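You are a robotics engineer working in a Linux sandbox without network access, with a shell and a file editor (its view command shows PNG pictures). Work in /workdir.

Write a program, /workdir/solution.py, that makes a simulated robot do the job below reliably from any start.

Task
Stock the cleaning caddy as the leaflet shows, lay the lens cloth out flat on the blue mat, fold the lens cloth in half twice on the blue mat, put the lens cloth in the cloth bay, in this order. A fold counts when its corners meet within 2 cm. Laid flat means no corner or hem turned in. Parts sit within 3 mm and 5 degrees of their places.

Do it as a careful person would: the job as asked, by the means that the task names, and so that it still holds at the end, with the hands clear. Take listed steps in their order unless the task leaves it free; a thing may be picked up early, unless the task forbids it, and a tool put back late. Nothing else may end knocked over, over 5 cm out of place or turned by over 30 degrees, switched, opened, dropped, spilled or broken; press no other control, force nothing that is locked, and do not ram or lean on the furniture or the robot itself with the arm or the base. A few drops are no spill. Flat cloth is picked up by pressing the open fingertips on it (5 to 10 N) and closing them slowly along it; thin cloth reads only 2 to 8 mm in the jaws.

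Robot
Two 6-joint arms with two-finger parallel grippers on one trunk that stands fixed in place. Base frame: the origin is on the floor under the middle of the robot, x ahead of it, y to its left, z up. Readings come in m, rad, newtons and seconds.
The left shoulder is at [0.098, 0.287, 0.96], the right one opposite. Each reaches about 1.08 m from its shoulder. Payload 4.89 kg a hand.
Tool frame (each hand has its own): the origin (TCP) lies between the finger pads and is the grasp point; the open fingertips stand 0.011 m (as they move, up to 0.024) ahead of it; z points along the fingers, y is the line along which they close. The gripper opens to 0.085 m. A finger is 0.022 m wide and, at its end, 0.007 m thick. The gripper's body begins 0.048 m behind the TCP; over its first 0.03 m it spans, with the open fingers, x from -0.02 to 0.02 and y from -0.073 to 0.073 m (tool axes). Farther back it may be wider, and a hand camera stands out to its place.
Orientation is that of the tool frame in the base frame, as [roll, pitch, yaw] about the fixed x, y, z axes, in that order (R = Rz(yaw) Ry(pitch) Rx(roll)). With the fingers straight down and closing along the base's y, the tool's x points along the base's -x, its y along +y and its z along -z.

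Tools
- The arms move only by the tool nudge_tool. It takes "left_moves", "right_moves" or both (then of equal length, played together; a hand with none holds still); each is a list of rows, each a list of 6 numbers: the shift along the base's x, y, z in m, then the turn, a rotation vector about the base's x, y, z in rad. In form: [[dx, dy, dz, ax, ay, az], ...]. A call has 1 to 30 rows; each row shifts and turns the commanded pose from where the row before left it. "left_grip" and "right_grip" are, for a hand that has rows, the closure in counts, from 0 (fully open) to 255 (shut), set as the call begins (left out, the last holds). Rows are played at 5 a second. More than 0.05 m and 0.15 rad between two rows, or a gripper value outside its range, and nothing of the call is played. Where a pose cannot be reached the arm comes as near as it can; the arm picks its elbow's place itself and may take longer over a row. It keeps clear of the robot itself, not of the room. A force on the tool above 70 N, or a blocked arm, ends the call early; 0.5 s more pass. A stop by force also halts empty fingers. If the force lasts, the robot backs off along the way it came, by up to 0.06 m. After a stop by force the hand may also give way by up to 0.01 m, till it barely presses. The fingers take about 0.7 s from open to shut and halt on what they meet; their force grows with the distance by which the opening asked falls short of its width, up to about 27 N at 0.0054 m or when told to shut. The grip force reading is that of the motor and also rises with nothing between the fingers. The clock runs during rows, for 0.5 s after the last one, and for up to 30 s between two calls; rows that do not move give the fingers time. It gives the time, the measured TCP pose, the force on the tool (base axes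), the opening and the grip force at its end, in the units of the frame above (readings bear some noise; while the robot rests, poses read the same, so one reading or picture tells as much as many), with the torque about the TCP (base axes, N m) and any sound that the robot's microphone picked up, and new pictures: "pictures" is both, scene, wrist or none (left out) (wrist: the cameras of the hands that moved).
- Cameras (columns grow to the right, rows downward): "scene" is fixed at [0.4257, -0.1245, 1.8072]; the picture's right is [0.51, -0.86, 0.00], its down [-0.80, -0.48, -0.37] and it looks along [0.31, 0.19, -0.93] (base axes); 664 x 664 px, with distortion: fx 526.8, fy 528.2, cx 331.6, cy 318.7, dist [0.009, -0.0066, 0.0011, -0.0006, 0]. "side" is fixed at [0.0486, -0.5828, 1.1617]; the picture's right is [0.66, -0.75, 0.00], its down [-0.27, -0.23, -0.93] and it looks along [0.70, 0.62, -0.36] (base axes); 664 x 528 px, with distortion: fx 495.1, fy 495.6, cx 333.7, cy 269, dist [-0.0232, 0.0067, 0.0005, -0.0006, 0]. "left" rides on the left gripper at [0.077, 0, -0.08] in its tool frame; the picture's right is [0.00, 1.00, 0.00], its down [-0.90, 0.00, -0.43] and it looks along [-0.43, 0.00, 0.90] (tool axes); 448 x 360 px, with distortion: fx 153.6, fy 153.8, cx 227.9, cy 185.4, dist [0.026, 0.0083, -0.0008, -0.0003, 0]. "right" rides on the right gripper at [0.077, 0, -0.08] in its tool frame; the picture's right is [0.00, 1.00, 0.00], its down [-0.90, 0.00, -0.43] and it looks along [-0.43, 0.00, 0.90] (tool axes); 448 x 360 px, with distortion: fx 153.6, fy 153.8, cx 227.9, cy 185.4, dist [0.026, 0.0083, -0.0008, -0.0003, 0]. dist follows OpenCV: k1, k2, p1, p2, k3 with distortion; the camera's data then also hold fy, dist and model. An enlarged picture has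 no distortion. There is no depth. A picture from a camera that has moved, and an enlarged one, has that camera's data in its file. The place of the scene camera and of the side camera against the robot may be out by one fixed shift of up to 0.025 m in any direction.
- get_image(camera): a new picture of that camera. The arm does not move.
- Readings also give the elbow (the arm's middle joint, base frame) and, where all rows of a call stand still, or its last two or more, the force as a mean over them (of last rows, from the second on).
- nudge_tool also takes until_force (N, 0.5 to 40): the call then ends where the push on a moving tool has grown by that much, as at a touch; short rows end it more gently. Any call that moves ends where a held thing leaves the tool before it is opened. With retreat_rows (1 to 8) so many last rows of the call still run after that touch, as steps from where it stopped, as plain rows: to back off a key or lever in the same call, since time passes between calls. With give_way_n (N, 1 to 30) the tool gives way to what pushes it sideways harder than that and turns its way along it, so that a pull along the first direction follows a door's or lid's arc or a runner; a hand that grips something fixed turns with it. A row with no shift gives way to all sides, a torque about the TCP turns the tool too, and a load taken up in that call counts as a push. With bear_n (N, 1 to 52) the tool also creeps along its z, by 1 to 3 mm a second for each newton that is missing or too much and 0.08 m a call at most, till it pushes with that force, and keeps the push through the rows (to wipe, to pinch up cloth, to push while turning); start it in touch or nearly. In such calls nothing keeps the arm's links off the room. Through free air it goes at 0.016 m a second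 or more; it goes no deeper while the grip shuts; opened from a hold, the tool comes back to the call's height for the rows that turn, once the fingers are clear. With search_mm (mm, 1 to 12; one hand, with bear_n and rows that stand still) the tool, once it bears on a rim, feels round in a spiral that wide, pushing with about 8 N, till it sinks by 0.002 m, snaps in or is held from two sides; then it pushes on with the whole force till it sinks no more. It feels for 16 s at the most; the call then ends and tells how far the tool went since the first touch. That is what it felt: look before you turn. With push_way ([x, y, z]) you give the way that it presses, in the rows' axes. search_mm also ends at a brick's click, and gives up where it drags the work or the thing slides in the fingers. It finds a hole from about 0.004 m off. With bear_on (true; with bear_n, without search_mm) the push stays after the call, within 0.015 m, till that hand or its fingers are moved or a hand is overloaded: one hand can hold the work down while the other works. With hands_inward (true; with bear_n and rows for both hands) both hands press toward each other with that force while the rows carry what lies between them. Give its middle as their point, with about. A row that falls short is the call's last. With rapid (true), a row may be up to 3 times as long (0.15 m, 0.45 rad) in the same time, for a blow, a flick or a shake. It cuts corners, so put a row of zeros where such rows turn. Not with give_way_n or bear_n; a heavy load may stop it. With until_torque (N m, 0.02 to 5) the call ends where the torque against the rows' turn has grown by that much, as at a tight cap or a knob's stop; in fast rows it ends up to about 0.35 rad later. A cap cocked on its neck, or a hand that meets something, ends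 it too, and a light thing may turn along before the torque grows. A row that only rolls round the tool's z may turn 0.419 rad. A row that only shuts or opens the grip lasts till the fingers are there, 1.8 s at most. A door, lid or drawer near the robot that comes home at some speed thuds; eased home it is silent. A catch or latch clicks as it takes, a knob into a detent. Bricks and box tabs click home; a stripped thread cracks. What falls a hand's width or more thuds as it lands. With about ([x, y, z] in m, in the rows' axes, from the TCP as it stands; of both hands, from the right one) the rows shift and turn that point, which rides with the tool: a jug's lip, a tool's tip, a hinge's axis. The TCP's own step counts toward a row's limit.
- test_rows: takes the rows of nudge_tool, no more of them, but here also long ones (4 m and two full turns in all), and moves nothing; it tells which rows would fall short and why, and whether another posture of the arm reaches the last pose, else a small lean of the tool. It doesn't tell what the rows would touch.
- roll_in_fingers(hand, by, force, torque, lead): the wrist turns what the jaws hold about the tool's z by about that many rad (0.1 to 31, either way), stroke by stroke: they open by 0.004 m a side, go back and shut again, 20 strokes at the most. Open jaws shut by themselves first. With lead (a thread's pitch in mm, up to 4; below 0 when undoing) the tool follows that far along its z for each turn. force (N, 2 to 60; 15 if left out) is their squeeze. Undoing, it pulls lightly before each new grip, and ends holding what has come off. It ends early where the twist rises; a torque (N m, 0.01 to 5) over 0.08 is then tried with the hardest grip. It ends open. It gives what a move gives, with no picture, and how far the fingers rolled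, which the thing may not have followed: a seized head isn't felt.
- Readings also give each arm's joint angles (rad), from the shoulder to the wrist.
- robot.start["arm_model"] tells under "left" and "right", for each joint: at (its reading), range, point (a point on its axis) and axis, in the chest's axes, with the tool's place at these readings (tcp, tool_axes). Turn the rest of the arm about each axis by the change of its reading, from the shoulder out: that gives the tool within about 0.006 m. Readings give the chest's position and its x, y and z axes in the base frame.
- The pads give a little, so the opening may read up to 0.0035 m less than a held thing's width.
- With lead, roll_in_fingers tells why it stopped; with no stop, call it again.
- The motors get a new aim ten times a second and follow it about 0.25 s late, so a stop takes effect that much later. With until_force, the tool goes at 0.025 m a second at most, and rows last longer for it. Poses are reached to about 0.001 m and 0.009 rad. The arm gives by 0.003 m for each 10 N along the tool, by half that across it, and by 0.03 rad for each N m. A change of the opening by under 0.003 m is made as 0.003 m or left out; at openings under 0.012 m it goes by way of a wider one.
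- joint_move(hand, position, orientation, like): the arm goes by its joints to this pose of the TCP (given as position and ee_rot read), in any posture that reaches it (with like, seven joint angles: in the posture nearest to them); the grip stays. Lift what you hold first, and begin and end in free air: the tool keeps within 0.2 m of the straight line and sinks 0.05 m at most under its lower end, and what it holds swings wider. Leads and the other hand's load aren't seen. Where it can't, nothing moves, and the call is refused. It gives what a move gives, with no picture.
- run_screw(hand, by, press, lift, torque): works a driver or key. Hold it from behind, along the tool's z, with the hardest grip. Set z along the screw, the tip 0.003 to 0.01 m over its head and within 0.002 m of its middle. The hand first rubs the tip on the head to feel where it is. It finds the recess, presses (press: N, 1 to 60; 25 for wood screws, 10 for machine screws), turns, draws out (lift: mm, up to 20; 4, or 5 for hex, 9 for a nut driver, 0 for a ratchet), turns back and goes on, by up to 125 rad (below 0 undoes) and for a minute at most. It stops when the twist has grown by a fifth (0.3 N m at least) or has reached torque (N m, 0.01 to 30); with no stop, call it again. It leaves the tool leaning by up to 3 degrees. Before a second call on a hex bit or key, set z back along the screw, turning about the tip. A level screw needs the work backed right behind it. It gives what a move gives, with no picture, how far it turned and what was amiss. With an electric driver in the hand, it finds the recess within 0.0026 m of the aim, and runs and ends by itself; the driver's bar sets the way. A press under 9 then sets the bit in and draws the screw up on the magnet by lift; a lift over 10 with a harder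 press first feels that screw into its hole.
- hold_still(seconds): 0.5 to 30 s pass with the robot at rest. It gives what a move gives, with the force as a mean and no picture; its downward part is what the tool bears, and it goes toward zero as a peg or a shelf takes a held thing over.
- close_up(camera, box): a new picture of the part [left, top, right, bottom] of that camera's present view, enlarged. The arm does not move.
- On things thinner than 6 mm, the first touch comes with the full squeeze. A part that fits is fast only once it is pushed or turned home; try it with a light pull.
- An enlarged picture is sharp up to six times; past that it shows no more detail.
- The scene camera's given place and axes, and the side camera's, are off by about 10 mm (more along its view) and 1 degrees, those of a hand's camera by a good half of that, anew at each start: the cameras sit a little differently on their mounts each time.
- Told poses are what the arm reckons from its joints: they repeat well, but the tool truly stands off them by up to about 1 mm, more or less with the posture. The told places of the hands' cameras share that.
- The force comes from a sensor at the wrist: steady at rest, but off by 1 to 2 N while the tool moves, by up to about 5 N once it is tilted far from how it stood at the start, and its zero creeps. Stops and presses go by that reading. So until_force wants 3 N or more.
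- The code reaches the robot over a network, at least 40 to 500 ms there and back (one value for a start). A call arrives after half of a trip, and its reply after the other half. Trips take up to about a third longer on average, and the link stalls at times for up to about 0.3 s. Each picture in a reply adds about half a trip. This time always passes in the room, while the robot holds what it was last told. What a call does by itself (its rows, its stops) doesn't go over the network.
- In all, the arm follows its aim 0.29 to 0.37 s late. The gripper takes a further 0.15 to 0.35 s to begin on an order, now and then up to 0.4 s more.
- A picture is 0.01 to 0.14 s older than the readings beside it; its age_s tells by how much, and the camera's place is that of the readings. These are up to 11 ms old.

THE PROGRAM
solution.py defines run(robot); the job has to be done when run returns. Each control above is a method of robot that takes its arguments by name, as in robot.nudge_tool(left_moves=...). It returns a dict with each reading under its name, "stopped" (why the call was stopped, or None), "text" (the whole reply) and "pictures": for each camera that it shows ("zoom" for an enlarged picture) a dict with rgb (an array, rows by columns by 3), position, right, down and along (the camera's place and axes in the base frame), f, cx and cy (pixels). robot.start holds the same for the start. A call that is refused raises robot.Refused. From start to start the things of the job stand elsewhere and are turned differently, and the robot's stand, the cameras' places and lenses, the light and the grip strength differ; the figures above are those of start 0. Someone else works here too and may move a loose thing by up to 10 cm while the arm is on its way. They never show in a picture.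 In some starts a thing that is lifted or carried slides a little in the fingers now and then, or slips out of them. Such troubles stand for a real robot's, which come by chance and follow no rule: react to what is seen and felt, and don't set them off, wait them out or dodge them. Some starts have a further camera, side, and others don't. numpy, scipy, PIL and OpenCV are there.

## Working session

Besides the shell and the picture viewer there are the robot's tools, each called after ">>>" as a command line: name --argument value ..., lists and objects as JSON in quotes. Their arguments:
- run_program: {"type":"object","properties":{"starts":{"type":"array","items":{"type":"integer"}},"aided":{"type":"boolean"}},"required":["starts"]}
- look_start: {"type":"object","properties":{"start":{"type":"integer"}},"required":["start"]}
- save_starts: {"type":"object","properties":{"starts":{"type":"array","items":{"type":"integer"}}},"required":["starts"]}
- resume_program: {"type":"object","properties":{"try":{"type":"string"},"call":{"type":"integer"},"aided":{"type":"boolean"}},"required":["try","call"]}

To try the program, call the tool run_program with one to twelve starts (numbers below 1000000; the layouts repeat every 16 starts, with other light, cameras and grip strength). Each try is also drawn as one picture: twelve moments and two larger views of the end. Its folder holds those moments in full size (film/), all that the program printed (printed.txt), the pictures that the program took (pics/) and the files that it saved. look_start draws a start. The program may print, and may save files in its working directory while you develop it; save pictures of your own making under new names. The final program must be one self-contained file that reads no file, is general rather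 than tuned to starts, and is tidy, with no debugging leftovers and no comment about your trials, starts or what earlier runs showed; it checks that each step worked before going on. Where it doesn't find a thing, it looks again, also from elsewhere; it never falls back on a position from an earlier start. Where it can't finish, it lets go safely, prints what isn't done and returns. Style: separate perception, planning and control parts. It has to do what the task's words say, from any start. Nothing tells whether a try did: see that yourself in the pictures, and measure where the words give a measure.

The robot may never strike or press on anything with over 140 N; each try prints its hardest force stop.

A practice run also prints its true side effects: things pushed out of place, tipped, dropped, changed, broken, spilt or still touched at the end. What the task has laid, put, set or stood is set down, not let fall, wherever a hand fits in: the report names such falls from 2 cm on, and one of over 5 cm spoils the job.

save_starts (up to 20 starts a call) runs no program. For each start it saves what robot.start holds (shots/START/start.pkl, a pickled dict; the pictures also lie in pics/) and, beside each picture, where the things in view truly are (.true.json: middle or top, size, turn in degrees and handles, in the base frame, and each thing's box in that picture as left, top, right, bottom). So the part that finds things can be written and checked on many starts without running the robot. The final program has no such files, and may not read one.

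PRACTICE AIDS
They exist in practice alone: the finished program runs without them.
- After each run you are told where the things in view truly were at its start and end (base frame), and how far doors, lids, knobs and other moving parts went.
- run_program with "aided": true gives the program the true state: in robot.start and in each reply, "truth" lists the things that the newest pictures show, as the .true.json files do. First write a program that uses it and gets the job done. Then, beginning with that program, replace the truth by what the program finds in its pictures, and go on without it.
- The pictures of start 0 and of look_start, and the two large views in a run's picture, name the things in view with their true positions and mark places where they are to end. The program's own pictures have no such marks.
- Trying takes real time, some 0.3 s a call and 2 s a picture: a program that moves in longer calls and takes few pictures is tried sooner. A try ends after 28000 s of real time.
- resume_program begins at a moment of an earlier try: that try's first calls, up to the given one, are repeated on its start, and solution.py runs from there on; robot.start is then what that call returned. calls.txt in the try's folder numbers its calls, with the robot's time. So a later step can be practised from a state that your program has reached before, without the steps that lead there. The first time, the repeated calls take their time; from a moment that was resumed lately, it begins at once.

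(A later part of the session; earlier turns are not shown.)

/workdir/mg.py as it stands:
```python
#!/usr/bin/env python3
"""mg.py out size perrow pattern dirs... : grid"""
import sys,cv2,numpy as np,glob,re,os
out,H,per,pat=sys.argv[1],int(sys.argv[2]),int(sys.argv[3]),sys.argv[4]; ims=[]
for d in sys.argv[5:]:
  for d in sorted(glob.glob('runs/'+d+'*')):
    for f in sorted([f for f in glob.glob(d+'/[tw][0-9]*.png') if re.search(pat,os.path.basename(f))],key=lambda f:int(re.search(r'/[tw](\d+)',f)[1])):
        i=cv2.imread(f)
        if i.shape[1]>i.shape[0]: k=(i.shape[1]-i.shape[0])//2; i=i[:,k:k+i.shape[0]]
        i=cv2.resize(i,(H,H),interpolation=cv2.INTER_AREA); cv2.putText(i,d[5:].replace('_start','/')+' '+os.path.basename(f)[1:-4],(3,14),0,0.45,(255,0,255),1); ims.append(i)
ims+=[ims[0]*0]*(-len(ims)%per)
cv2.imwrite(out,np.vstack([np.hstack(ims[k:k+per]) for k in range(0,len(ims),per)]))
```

```bash
cd /workdir && tail -n +171 /tmp/o.txt | grep -v -E '^GAP f2|VARIANT' ; python3 mg.py v/a.png 240 8 '^t.*(r1).png' 051_start79 051_start80 051_start83 051_start84 051_start85 051_start87 051_start88;  python3 mg.py v/b.png 400 4 '^w.*rel.*png' 051
```

```text
GAP fu v rel B: C ( 14   8   0) D (  9   4   6) A ( -5  -4  11) zB 5 max xy 22 xyz 25
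== 85
   [14 19] stopped: stopped in row 5 (left hand): the force on the tool passed its limit at 70 N (the readings are from 
[64 100] x spread 0.313 open 0.35  [0.243 0.181 0.073 0.248] size [0.225 0.247]
taut 0.287 [0.0023, 0.002]
[116 221] r1 spread 0.922 open 0.98  [0.284 0.287 0.287 0.294] size [0.3   0.313] flat True
   smoothed -1 [([ 0.1,  0.1, -0.3]), ([-1.3,  1.4,  2. ])] [0.0, 0.12]
[129 245] r1 spread 0.853 open 0.9  [0.285 0.28  0.273 0.268] size [0.292 0.301]
   smoothed 1 [([-0.6, -3.5,  4. ]), ([ 0.1, -0.8, -0.4])] [0.56, 0.0]
[142 270] r1 spread 0.857 open 0.91  [0.271 0.295 0.292 0.274] size [0.304 0.306]
taut 0.270 [0.0017, 0.0029]
[160 310] r1 spread 0.902 open 0.96  [0.274 0.296 0.297 0.281] size [0.298 0.304]
   smoothed -1 [([ 1.4, -1.6,  1.8]), ([-2.2,  2.4,  3.6])] [0.0, 0.02]
[173 334] r1 spread 0.846 open 0.88  [0.266 0.276 0.291 0.284] size [0.289 0.296]
   smoothed 1 [([-0.6, -3.2,  3.8]), ([-0.3, -0.4, -0.4])] [0.66, 0.0]
[186 359] r1 spread 0.893 open 0.95  [0.275 0.296 0.295 0.288] size [0.302 0.316]
[213 418] f1 spread 0.453 open 0.51  [0.28  0.127 0.293 0.148] size [0.152 0.306]
GAP f1   D-A (  9  -2  14) C-B (  1   7 -11)
[235 450] f2 spread 0.243 open 0.27  [0.132 0.144 0.149 0.155] size [0.158 0.159]
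[238 452] f2 spread 0.243 open 0.27  [0.132 0.144 0.149 0.155] size [0.152 0.165]
beyond [0.4589 0.0853]
[258 486] f2 spread 0.243 open 0.27  [0.132 0.144 0.149 0.155] size [0.152 0.165]
TROUBLE time
== 86
[68 98] x spread 0.311 open 0.35  [0.243 0.178 0.074 0.246] size [0.225 0.247]
taut 0.277 [0.0025, 0.002]
[120 210] r1 spread 0.931 open 0.99  [0.283 0.287 0.298 0.293] size [0.302 0.31 ] flat True
taut 0.288 [0.002, 0.0015]
[138 248] r1 spread 0.924 open 0.99  [0.281 0.298 0.292 0.277] size [0.304 0.304] flat True
   smoothed -1 [([ 18.4, -19.3,   1.5]), ([-21.8,  19.6,   6. ])] [0.0, 0.38]
   [147 266] stopped: stopped in row 5 (right hand): the force on the tool passed its limit at 84 N (the readings are from
[149 266] x spread 0.202 open 0.36  [0.208 0.122 0.132 0.122] size [0.13  0.226]
[154 274] x spread 0.329 open 0.36  [0.184 0.151 0.141 0.152] size [0.191 0.212]
[167 298] x spread 0.340 open 0.36  [0.157 0.177 0.164 0.14 ] size [0.2  0.22]
[179 331] x spread 0.320 open 0.37  [0.168 0.225 0.172 0.151] size [0.18  0.271]
[194 366] x spread 0.362 open 0.41  [0.143 0.278 0.263 0.116] size [0.16  0.335]
[209 406] x spread 0.446 open 0.49  [0.148 0.272 0.244 0.184] size [0.185 0.352]
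[225 440] x spread 0.400 open 0.5  [0.273 0.146 0.133 0.333] size [0.207 0.336]
taut 0.251 [0.002, 0.002]
[242 477] r1 spread 0.775 open 0.82  [0.271 0.285 0.215 0.268] size [0.296 0.3  ]
taut 0.262 [0.0025, 0.0015]
[260 510] r1 spread 0.798 open 0.85  [0.291 0.274 0.267 0.268] size [0.277 0.31 ]
TROUBLE time
== 87
[64 92] x spread 0.314 open 0.35  [0.243 0.18  0.074 0.249] size [0.225 0.247]
[124 230] x spread 0.369 open 0.42  [0.179 0.269 0.185 0.174] size [0.161 0.351]
[136 254] x spread 0.328 open 0.37  [0.117 0.132 0.267 0.264] size [0.141 0.35 ]
[151 287] x spread 0.330 open 0.37  [0.068 0.341 0.297 0.139] size [0.122 0.395]
[167 319] x spread 0.425 open 0.5  [0.275 0.227 0.093 0.279] size [0.242 0.29 ]
taut 0.255 [0.0032, 0.0023]
[184 356] x spread 0.659 open 0.71  [0.273 0.295 0.287 0.184] size [0.281 0.297]
taut 0.289 [0.0023, 0.0017]
[202 396] r1 spread 0.885 open 0.93  [0.282 0.283 0.278 0.296] size [0.289 0.313]
   smoothed -1 [([ 2.3, -2.5,  5.7]), ([-1.2,  2.2,  4.3])] [0.0, 0.26]
[217 419] r1 spread 0.929 open 0.98  [0.281 0.286 0.282 0.297] size [0.303 0.307] flat True
   smoothed 1 [([-4.8, -1.6,  5.5]), ([2.5, 3.5, 6.3])] [0.66, 0.0]
[232 446] r1 spread 0.941 open 1.0  [0.282 0.293 0.283 0.294] size [0.301 0.315] flat True
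[254 487] f1 spread 0.464 open 0.51  [0.289 0.132 0.301 0.143] size [0.148 0.313]
GAP f1   D-A (-290  -1   0) C-B (-293   7 -16)
TROUBLE time
== 88
   [22 30] stopped: stopped in row 6 (left hand): the force on the tool passed its limit at 70 N (the readings are from 
[60 87] x spread 0.310 open 0.35  [0.243 0.179 0.073 0.247] size [0.225 0.246]
taut 0.271 [0.0024, 0.002]
[104 184] r1 spread 0.910 open 0.98  [0.284 0.279 0.298 0.296] size [0.296 0.316]
taut 0.288 [0.002, 0.0028]
[122 220] r1 spread 0.870 open 0.93  [0.272 0.291 0.27  0.278] size [0.284 0.294]
   smoothed -1 [([ 3.2, -1.8,  3.6]), ([-2.7,  3.1,  4. ])] [0.0, 0.0]
[133 238] x spread 0.414 open 0.46  [0.321 0.274 0.153 0.115] size [0.177 0.37 ]
[145 268] x spread 0.473 open 0.52  [0.212 0.097 0.309 0.265] size [0.187 0.375]
[161 302] x spread 0.405 open 0.47  [0.278 0.23  0.034 0.331] size [0.234 0.295]
taut 0.244 [0.0024, 0.0028]
[178 341] r1 spread 0.842 open 0.9  [0.291 0.261 0.275 0.275] size [0.296 0.306]
   smoothed -1 [([ 2.3, -2.1,  3.2]), ([-2.2,  2.9,  4.4])] [0.0, 0.22]
[189 359] r1 spread 0.888 open 0.95  [0.293 0.268 0.292 0.296] size [0.305 0.311]
   smoothed 1 [([-1.7, -2.4,  4.3]), ([1.6, 3.7, 4.1])] [0.5, 0.0]
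[200 380] r1 spread 0.931 open 0.99  [0.297 0.277 0.287 0.296] size [0.306 0.307]
taut 0.284 [0.002, 0.0016]
[219 422] r1 spread 0.843 open 0.9  [0.281 0.254 0.28  0.277] size [0.287 0.296]
   smoothed -1 [([ 2.3, -3.1,  4.9]), ([-2. ,  3.2,  4.4])] [0.0, 0.0]
[230 441] r1 spread 0.864 open 0.92  [0.278 0.289 0.281 0.266] size [0.298 0.298]
   smoothed 1 [([-2.7, -3.4,  5.6]), ([2.5, 2.6, 3.4])] [0.1, 0.0]
[241 459] r1 spread 0.909 open 0.97  [0.278 0.293 0.293 0.276] size [0.297 0.301]
[268 505] f1 spread 0.450 open 0.49  [0.287 0.132 0.296 0.137] size [0.148 0.304]
GAP f1   D-A (  6  18 -13) C-B (  0  -6  -7)
[275 515] f1 spread 0.450 open 0.49  [0.288 0.133 0.294 0.137] size [0.148 0.303]
GAP f1   D-A (  6  18 -13) C-B (  0  -6  -7)
TROUBLE time
== 89
[69 116] x spread 0.319 open 0.35  [0.036 0.232 0.249 0.234] size [0.226 0.25 ]
   [102 185] stopped: stopped in row 2 (right hand): the held thing left the tool
   [120 218] stopped: stopped in row 2 (right hand): the held thing left the tool
[135 254] x spread 0.362 open 0.4  [0.137 0.282 0.276 0.119] size [0.2   0.302]
[147 282] x spread 0.415 open 0.44  [0.18  0.263 0.277 0.128] size [0.157 0.383]
[163 315] x spread 0.397 open 0.46  [0.179 0.237 0.343 0.111] size [0.196 0.352]
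taut 0.238 [0.002, 0.002]
[180 356] r1 spread 0.770 open 0.83  [0.257 0.249 0.297 0.29 ] size [0.29 0.31]
taut 0.287 [0.002, 0.0024]
[198 397] r1 spread 0.884 open 0.93  [0.285 0.278 0.295 0.281] size [0.297 0.305]
   smoothed -1 [([ 1.7, -2.4,  3. ]), ([ 0.3, -0.4,  0.3])] [0.0, 0.06]
[211 423] r1 spread 0.883 open 0.94  [0.27  0.279 0.296 0.296] size [0.298 0.299]
   smoothed 1 [([-3. , -1.5,  4.2]), ([0.6, 0.4, 0.8])] [0.34, 0.0]
[224 450] r1 spread 0.852 open 0.9  [0.266 0.287 0.299 0.277] size [0.303 0.305]
taut 0.280 [0.0024, 0.0029]
[242 494] r1 spread 0.890 open 0.94  [0.278 0.271 0.289 0.298] size [0.299 0.301]
   smoothed -1 [([ 1.2, -2.1,  1.2]), ([-1.4,  2.3,  3.2])] [0.0, 0.2]
[255 520] r1 spread 0.827 open 0.88  [0.259 0.265 0.295 0.286] size [0.288 0.296]
TROUBLE time
```

View /workdir/v/a.png

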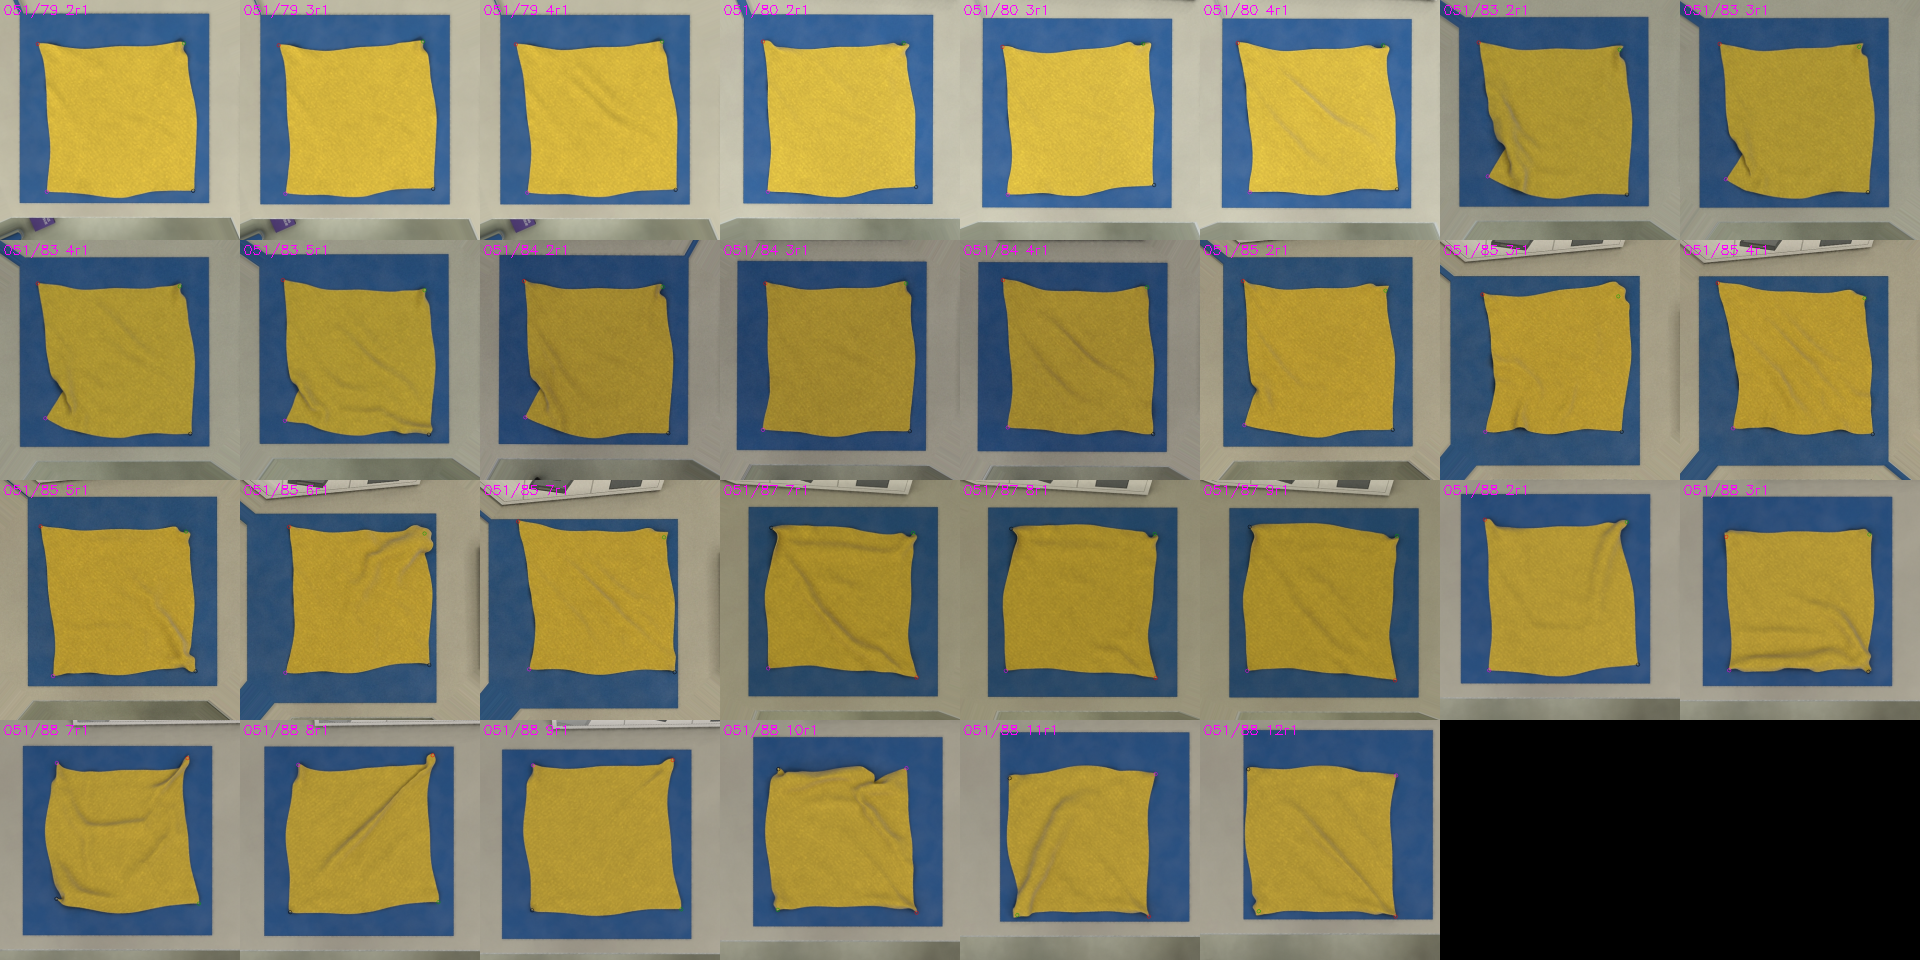

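View /workdir/v/b.png

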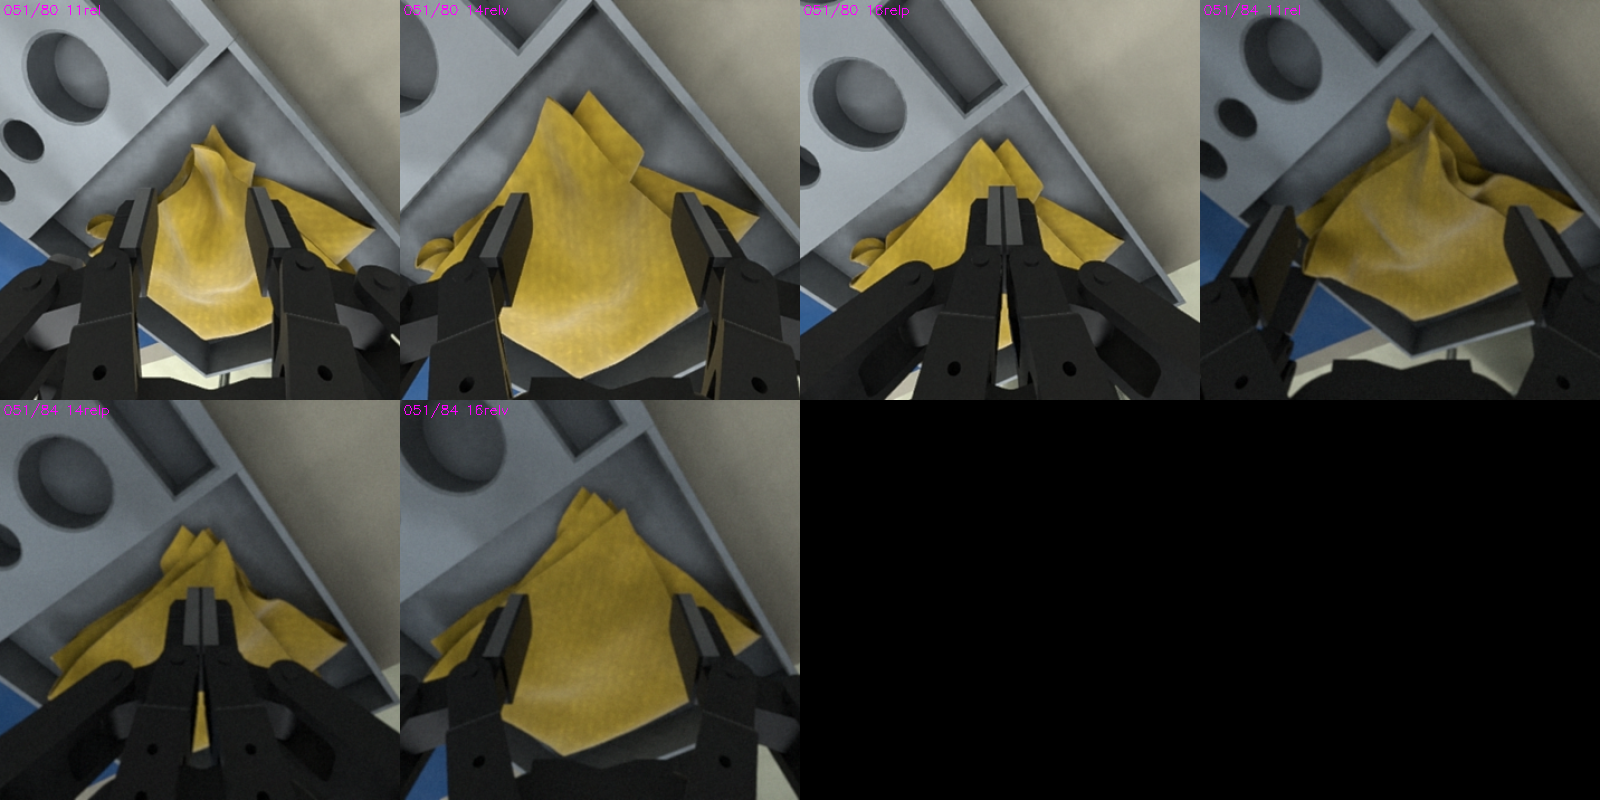

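```bash
cd /workdir && for d in runs/049* runs/050* runs/051*; do echo $d $(grep -E 'overhang \[|seen drift' $d/log.txt | sed -e 's/seen //' | tr -d '\n') $(grep -E '^GAP f[12]' $d/log.txt | uniq | head -2| sed -e 's/rel B.*max//' -e 's/  */ /g'); done | grep drift | cut -c6-230; python3 mg.py v/a.png 300 6 '^t.*(f1).png' 050 051
```

```text
049_start50 drift -0.0113 miss -0.0048 overhang [0.0118 0.0182] GAP f1 D-A ( 2 3 20) C-B ( -3 3 5) GAP f2 xy 17 xyz 19
049_start53 drift -0.0146 miss -0.0081 drift -0.0120 miss 0.0026 overhang [0.0072 0.0106] GAP f1 D-A ( 6 -6 0) C-B ( -8 21 21) GAP f2 xy 10 xyz 22
049_start54 drift -0.0108 miss -0.0043 overhang [0.0131 0.0164] GAP f1 D-A ( 4 1 7) C-B ( -2 -6 1) GAP f2 xy 16 xyz 19
049_start56 drift -0.0102 miss -0.0037 overhang [0.012 0.0177] GAP f1 D-A ( 4 0 1) C-B ( 0 2 2) GAP f2 xy 12 xyz 20
049_start57 drift -0.0073 miss -0.0008 overhang [0.0106 0.015 ] GAP f1 D-A ( 4 -5 -3) C-B ( 1 5 2) GAP f2 xy 10 xyz 15
050_start68 drift -0.0112 miss -0.0047 overhang [0.0118 0.0186] GAP f1 D-A ( -1 -3 4) C-B ( 0 5 5) GAP f2 xy 13 xyz 22
050_start69 drift -0.0094 miss -0.0029 overhang [0.0133 0.0168] GAP f1 D-A ( 5 -5 0) C-B ( -1 7 -2) GAP f2 xy 16 xyz 22
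050_start70 drift -0.0070 miss -0.0005 overhang [0.0122 0.0139] GAP f1 D-A ( 4 1 8) C-B ( 1 4 1) GAP f2 xy 9 xyz 16
050_start71 drift -0.0078 miss -0.0013 overhang [0.011 0.0151] GAP f1 D-A ( 8 -2 3) C-B ( -1 -3 10) GAP f2 xy 7 xyz 19
050_start74 drift -0.0251 miss -0.0186 drift -0.0284 miss -0.0033 GAP f1 D-A (288 -23 12) C-B (294 -41 -2)
051_start79 drift -0.0172 miss -0.0107 drift -0.0160 miss 0.0012 GAP f1 D-A ( 4 -1 5) C-B ( -4 5 2)
051_start80 drift -0.0094 miss -0.0029 overhang [0.01 0.0146] GAP f1 D-A ( 9 7 2) C-B ( 3 3 15) GAP f2 xy 16 xyz 19
051_start83 drift 0.0130 miss 0.0195 drift 0.0151 miss 0.0021 overhang [0.0162 0.0113] GAP f1 D-A ( -8 15 4) C-B ( -2 -15 -6) GAP f2 xy 20 xyz 25
051_start84 drift -0.0148 miss -0.0083 drift -0.0119 miss 0.0029 overhang [0.0032 0.0068] GAP f1 D-A ( 0 -5 5) C-B ( 5 17 -3) GAP f2 xy 10 xyz 22
051_start85 drift -0.0169 miss -0.0104 drift -0.0140 miss 0.0029 overhang [0.003 0.0114] GAP f1 D-A ( 9 -2 14) C-B ( 1 7 -11) GAP f2 xy 10 xyz 12
051_start87 drift -0.0077 miss -0.0012 overhang [0.0286 0.0117] GAP f1 D-A (-290 -1 0) C-B (-293 7 -16)
051_start88 drift 0.0140 miss 0.0205 drift 0.0169 miss 0.0029 overhang [0.0242 0.007 ] overhang [0.0241 0.007 ] GAP f1 D-A ( 6 18 -13) C-B ( 0 -6 -7)
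```

View /workdir/v/a.png

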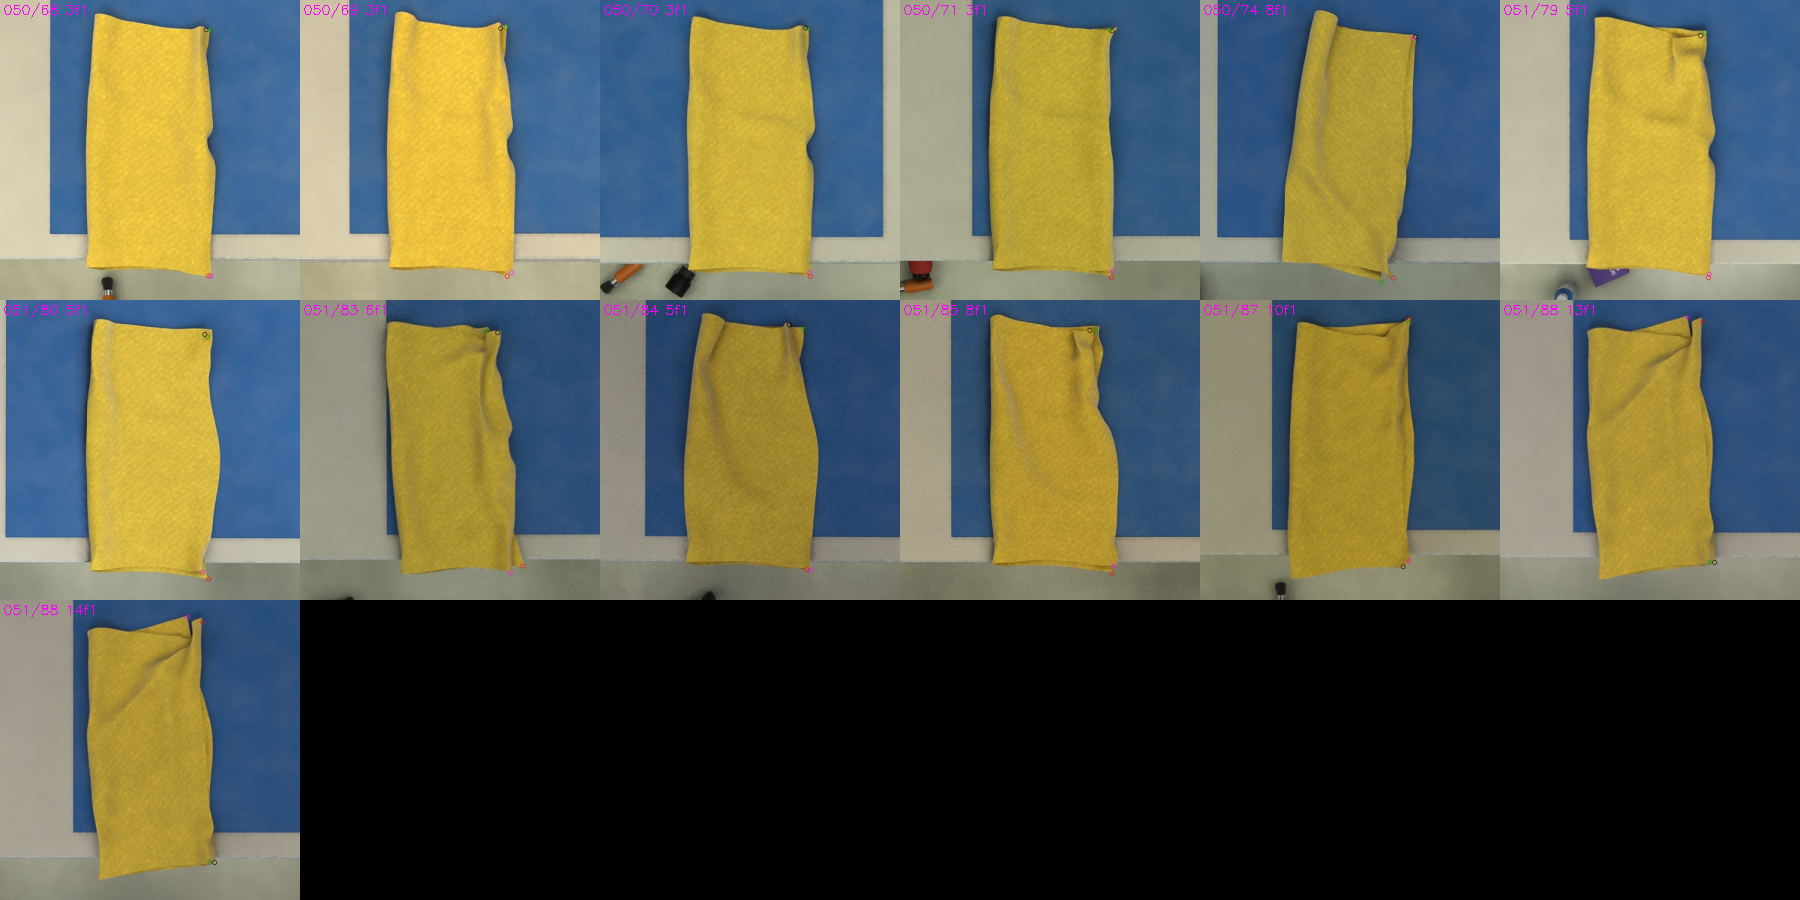

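```bash
cd /workdir && sed -n 140,368p src/t_stock.py
```

```text
    def look_for_heap(self):
        view = self.body.view("scene")
        outlines = blobs(view.likeness("yellow") > 0.6, 300)
        if outlines:
            self.heap = view.on_plane(outlines[0], self.height + 0.008) + UP * 0.008


# ---------------------------------------------------------------- the job: stocking the caddy

def at_height(pose, z):
    return pose.raised(z - pose.position[2])


def move_caddy(body, bench, goal, slack):
    """Take the caddy with the right hand and bring it to a pose: the empty one is lifted, the full one is drawn."""
    def plan():
        found = plan_drag("right", bench.caddy, caddy_route(bench.caddy.pose, goal, bench.mat), bench.stocked, bench.obstacles())
        if found is None:
            raise Trouble("no grip on the caddy is free")
        return found

    for _ in range(8):
        before = bench.caddy
        if bench.caddy_at(goal, slack):
            return
        (first, *_), _, opening = plan()
        body.move({"right": [tips_at("right", first.tip + UP * 0.13, first.yaw, first.lean)]}, {"right": opening}, rest=1)
        if bench.check_caddy(body.view("right")) and norm((bench.caddy.pose - before.pose)[:2]) < 0.01:
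            poses, width, opening = plan()
            body.move({"right": [poses[0].raised(0.03)]}, {"right": opening}, step=0.03)
            if not body.move({"right": poses[:1]}, until_force=8):
                body.jaws({"right": 0.0})
                if abs(body.opening("right") - width) < 0.005:
                    lift = 0.012 if not bench.stocked else 0.001 if bench.floor(before.point(0, 0)) > bench.height else 0.006
                    body.move({"right": [poses[0].raised(lift)]}, step=0.006)
                    log('lifted',body.force('right'),body.readings['right_wrist_torque'],CLOCK)
                    body.move({"right": [pose.raised(lift) for pose in poses[1:]]}, step=0.032, spin=0.13, until_force=20)
                    log('dragged',body.force('right'),body.readings['right_wrist_torque'],body.opening('right'),CLOCK)
                    body.move({"right": [at_height(body.pose("right"), poses[0].position[2] + 0.001)]}, until_force=9)
                body.jaws({"right": opening})
            body.move({"right": [body.pose("right").raised(0.03)]})
        bench.look_for_caddy()
        cad(bench,'after drag',goal)
    raise Trouble("the caddy could not be brought to its place")


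class Grasp:
    """A part in the left hand, watched by that hand's camera."""

    def __init__(self, body, part):
        self.body, self.kind = body, part.kind
        state = body.state("left")
        self.part = replace(part, foot=part.foot - state.axes[:, 1] * part.in_frame(state).middle[1])
        self.held = self.part.in_frame(state)
        self.first_view = self.look()

    def look(self):
        return self.body.view("left", self.body.tip("left"), 0.07)

    def holds(self):
        """Whether the part is still in the fingers; finds how it sits there."""
        if self.body.opening("left") < 0.0015:
            return False
        self.held = slippage(self.part, self.first_view, self.look())
        err(replace(self.held.carried(self.body.state('left')),score=self.held.score),'  held %.1f deg %s'%(np.degrees(np.arccos(min(1,self.held.carried(self.body.state('left')).axes[2,2]))),(self.held.middle-self.part.in_frame(self.first_view.hand).middle).round(3)))
        return self.held.score > 0.3

    def let_go(self, play):
        """Open a little and rise clear of the part."""
        body = self.body
        body.jaws({"left": body.opening("left") + 2 * play})
        top = self.held.carried(body.state("left")).middle[2] + self.kind.height / 2
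        body.move({"left": [body.pose("left").raised(max(0.03, top + 0.02 - body.tip("left")[2]))]}, step=0.03, rest=1)


def hover_over(body, bench, pose, opening):
    """Go over all that stands on the bench to a place above a pose."""
    ceiling = max(0.1 + bench.height, *(part.middle[2] + part.kind.height / 2 for part in bench.obstacles())) + 0.025
    way = [tips_at("left", at(p.tip, max(ceiling, p.tip[2])), p.yaw, p.lean) for p in (body.pose("left"), pose)]
    return body.move({"left": way}, {"left": opening}, rest=1)


def take_part(body, bench, kind):
    """Grip a part with the left hand. Gives the grasp and the hand's turn at the well, or None if it was not there."""
    part, obstacles = bench.loose[kind], bench.obstacles(kind)
    if part.upright:
        plan = plan_transfer("left", part, bench.caddy.seated(kind), obstacles)
    else:
        plan = plan_pick_up("left", part, obstacles, bench.relief(kind))
    if plan is None:
        raise Trouble(f"the {kind.name} or its well is out of reach")
    opening = plan.width + 0.014
    hover_over(body, bench, plan.grip if part.upright else Pose(part.middle, plan.grip.yaw), opening if part.upright else STROKE)
    seen = locate(part, body.view("left", part.middle, 0.075), 0.012)
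    err(seen,'seen'); log('  plan',plan.grip.yaw,pitch_of(plan.grip),plan.put_yaw,hand_clearance(plan.grip,opening,obstacles))
    if seen.score < SURE:
        bench.fallen.add(kind)
        return None
    turning = seen.axes @ part.axes.T
    grip = Pose(seen.foot + turning @ (plan.grip.position - part.foot), plan.grip.yaw + bearing(turning[:, 0]), turning @ plan.grip.lean)
    way = [at_height(grip, body.pose("left").position[2] - 0.012), grip]
    if kind in bench.fallen:
        body.move({"left": way[:1]}, {"left": opening})
        body.move({"left": way[1:]}, until_force=6)
    else:
        body.move({"left": way}, step=0.025)
    body.jaws({"left": 0.0})
    log('  grip',body.opening('left'),plan.width,body.readings['left_finger_force'],body.force('left'),body.pose('left').position-grip.position)
    if abs(body.opening("left") - plan.width) > 0.005 or norm(body.pose("left").position - grip.position) > 0.008:
        body.jaws({"left": opening})
        body.move({"left": way[:1]}, step=0.03)
        return None
    del bench.loose[kind]
    return Grasp(body, seen), plan.put_yaw


def carry(body, bench, grasp, goal):
    """Bring the held part over the pose that `goal` gives for it, with a look at it before the caddy and at the end."""
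    for _ in range(4):
        held, relief = grasp.held, bench.relief()
        way = carry_way("left", held, body.opening("left"), body.pose("left"), goal(held), relief)
        apart = [caddy_gap(bench.caddy.pose, pose.position[None]) > 0.07 for pose in way]
        leg = way[:apart.index(False)] if apart[1] and not apart[-1] else way
        log('  way',[int(1000*(held.carried(p).middle[2]-held.kind.height/2-bench.height)) for p in leg])
        stopped = body.move({"left": leg}, step=0.03, rest=1)
        if not grasp.holds():
            return False
        if not stopped and leg is way and norm(goal(grasp.held).position - goal(held).position) < 0.01:
            return True
    return False


def set_down(body, bench, grasp):
    """Put the held part on a free place of the bench."""
    relief, now = bench.relief(), body.pose("left")
    spots = bench.free_spots(now.position, relief)

    def goal(held):
        return plan_set_down("left", held, now, spots, relief) or at_height(now, bench.height + 0.03)

    log('  set down',goal(grasp.held))
    carry(body, bench, grasp, goal)
    put_down_here(body, bench, grasp)


def put_down_here(body, bench, grasp):
    if body.opening("left") > 0.0015:
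        body.move({"left": [at_height(body.pose("left"), bench.height + 0.015)]}, until_force=4)
    grasp.let_go(0.007)
    bench.fallen.add(grasp.kind)


def put_part(body, bench, grasp, yaw):
    """Carry the held part to its well and stand it in; tells whether it went home."""
    kind = grasp.kind

    def home(held):
        turning = wrap(bench.caddy.pose[2] + np.pi / 2 - yaw, np.pi / 2) if kind.length else 0.0
        return standing_up(held, bench.caddy.seated(kind).foot, yaw + turning)

    def short():
        return body.pose("left").position[2] - home(grasp.held).position[2]

    for _ in range(2):
        if not carry(body, bench, grasp, home):
            put_down_here(body, bench, grasp)
            return False
        bench.check_caddy(body.view("left"))
        cad(bench,'  wrist')
        goal = home(grasp.held)
        if hand_clearance(goal, body.opening("left") + 0.008, bench.obstacles()) < 0:
            break
        body.move({"left": [at_height(goal, body.pose("left").position[2] - 0.005), goal.raised(WELL_DEPTH + 0.008)]}, step=0.015)
        body.move({"left": [goal.raised(-0.005)]}, until_force=6)
        log('  depth left',body.pose('left').position-goal.position,body.force('left'))
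        if short() > WELL_DEPTH - 0.006:
            body.stay(["left"], 3, bear_n=8, search_mm=6, push_way=DOWN)
            log('  searched',body.pose('left').position-goal.position,body.force('left'))
        if short() < WELL_DEPTH - 0.006:
            felt_home = abs(short()) < 0.004 and grasp.holds() and abs(short()) < 0.004
            grasp.let_go(0.004)
            seat = bench.caddy.seated(kind)
            seen = locate(seat, body.view("left", seat.middle, 0.075), 0.004)
            err(seen,'  seated %s'%felt_home)
            if seen.score > (0.25 if felt_home else 0.4):
                bench.stocked.append(kind)
                return True
            bench.fallen.add(kind)
            return False
        body.move({"left": [body.pose("left").raised(HEADROOM)]}, step=0.01)
    set_down(body, bench, grasp)
    return False


def stock_part(body, bench, kind):
    for _ in range(9):
        part = bench.loose.get(kind)
        if part and part.upright and norm(part.foot - bench.caddy.seated(kind).foot) < 0.004:
            bench.stocked.append(bench.loose.pop(kind).kind)
            return
        taken = part and take_part(body, bench, kind)
        if taken and taken[1] is None:
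            set_down(body, bench, taken[0])
        elif taken and put_part(body, bench, *taken):
            return
        elif not part:
            bench.fallen.add(kind)
        log('AGAIN',kind.name)
        bench.look_for_caddy()
        bench.look_for_parts()
    raise Trouble(f"the {kind.name} is not in its well")


def stock_caddy(body, bench):
    """Bring the caddy within the left hand's reach and stock it."""
    bench.look_for_caddy()
    bench.look_for_heap()
    bench.look_for_parts()
    occupied = np.vstack([bench.heap] + [part.ring(0, part.kind.radius) for part in bench.loose.values()])
    move_caddy(body, bench, stocking_place(bench.mat, occupied), 0.02)
    for kind in KINDS:
        stock_part(body, bench, kind)


def clear_mat(body, bench):
    """Draw the caddy off the mat, to the right, with its bay toward the robot."""
    bench.look_for_caddy()
    move_caddy(body, bench, np.array([*bench.point(-0.04, -0.38)[:2], bench.mat[2] - np.pi / 2]), 0.025)
```

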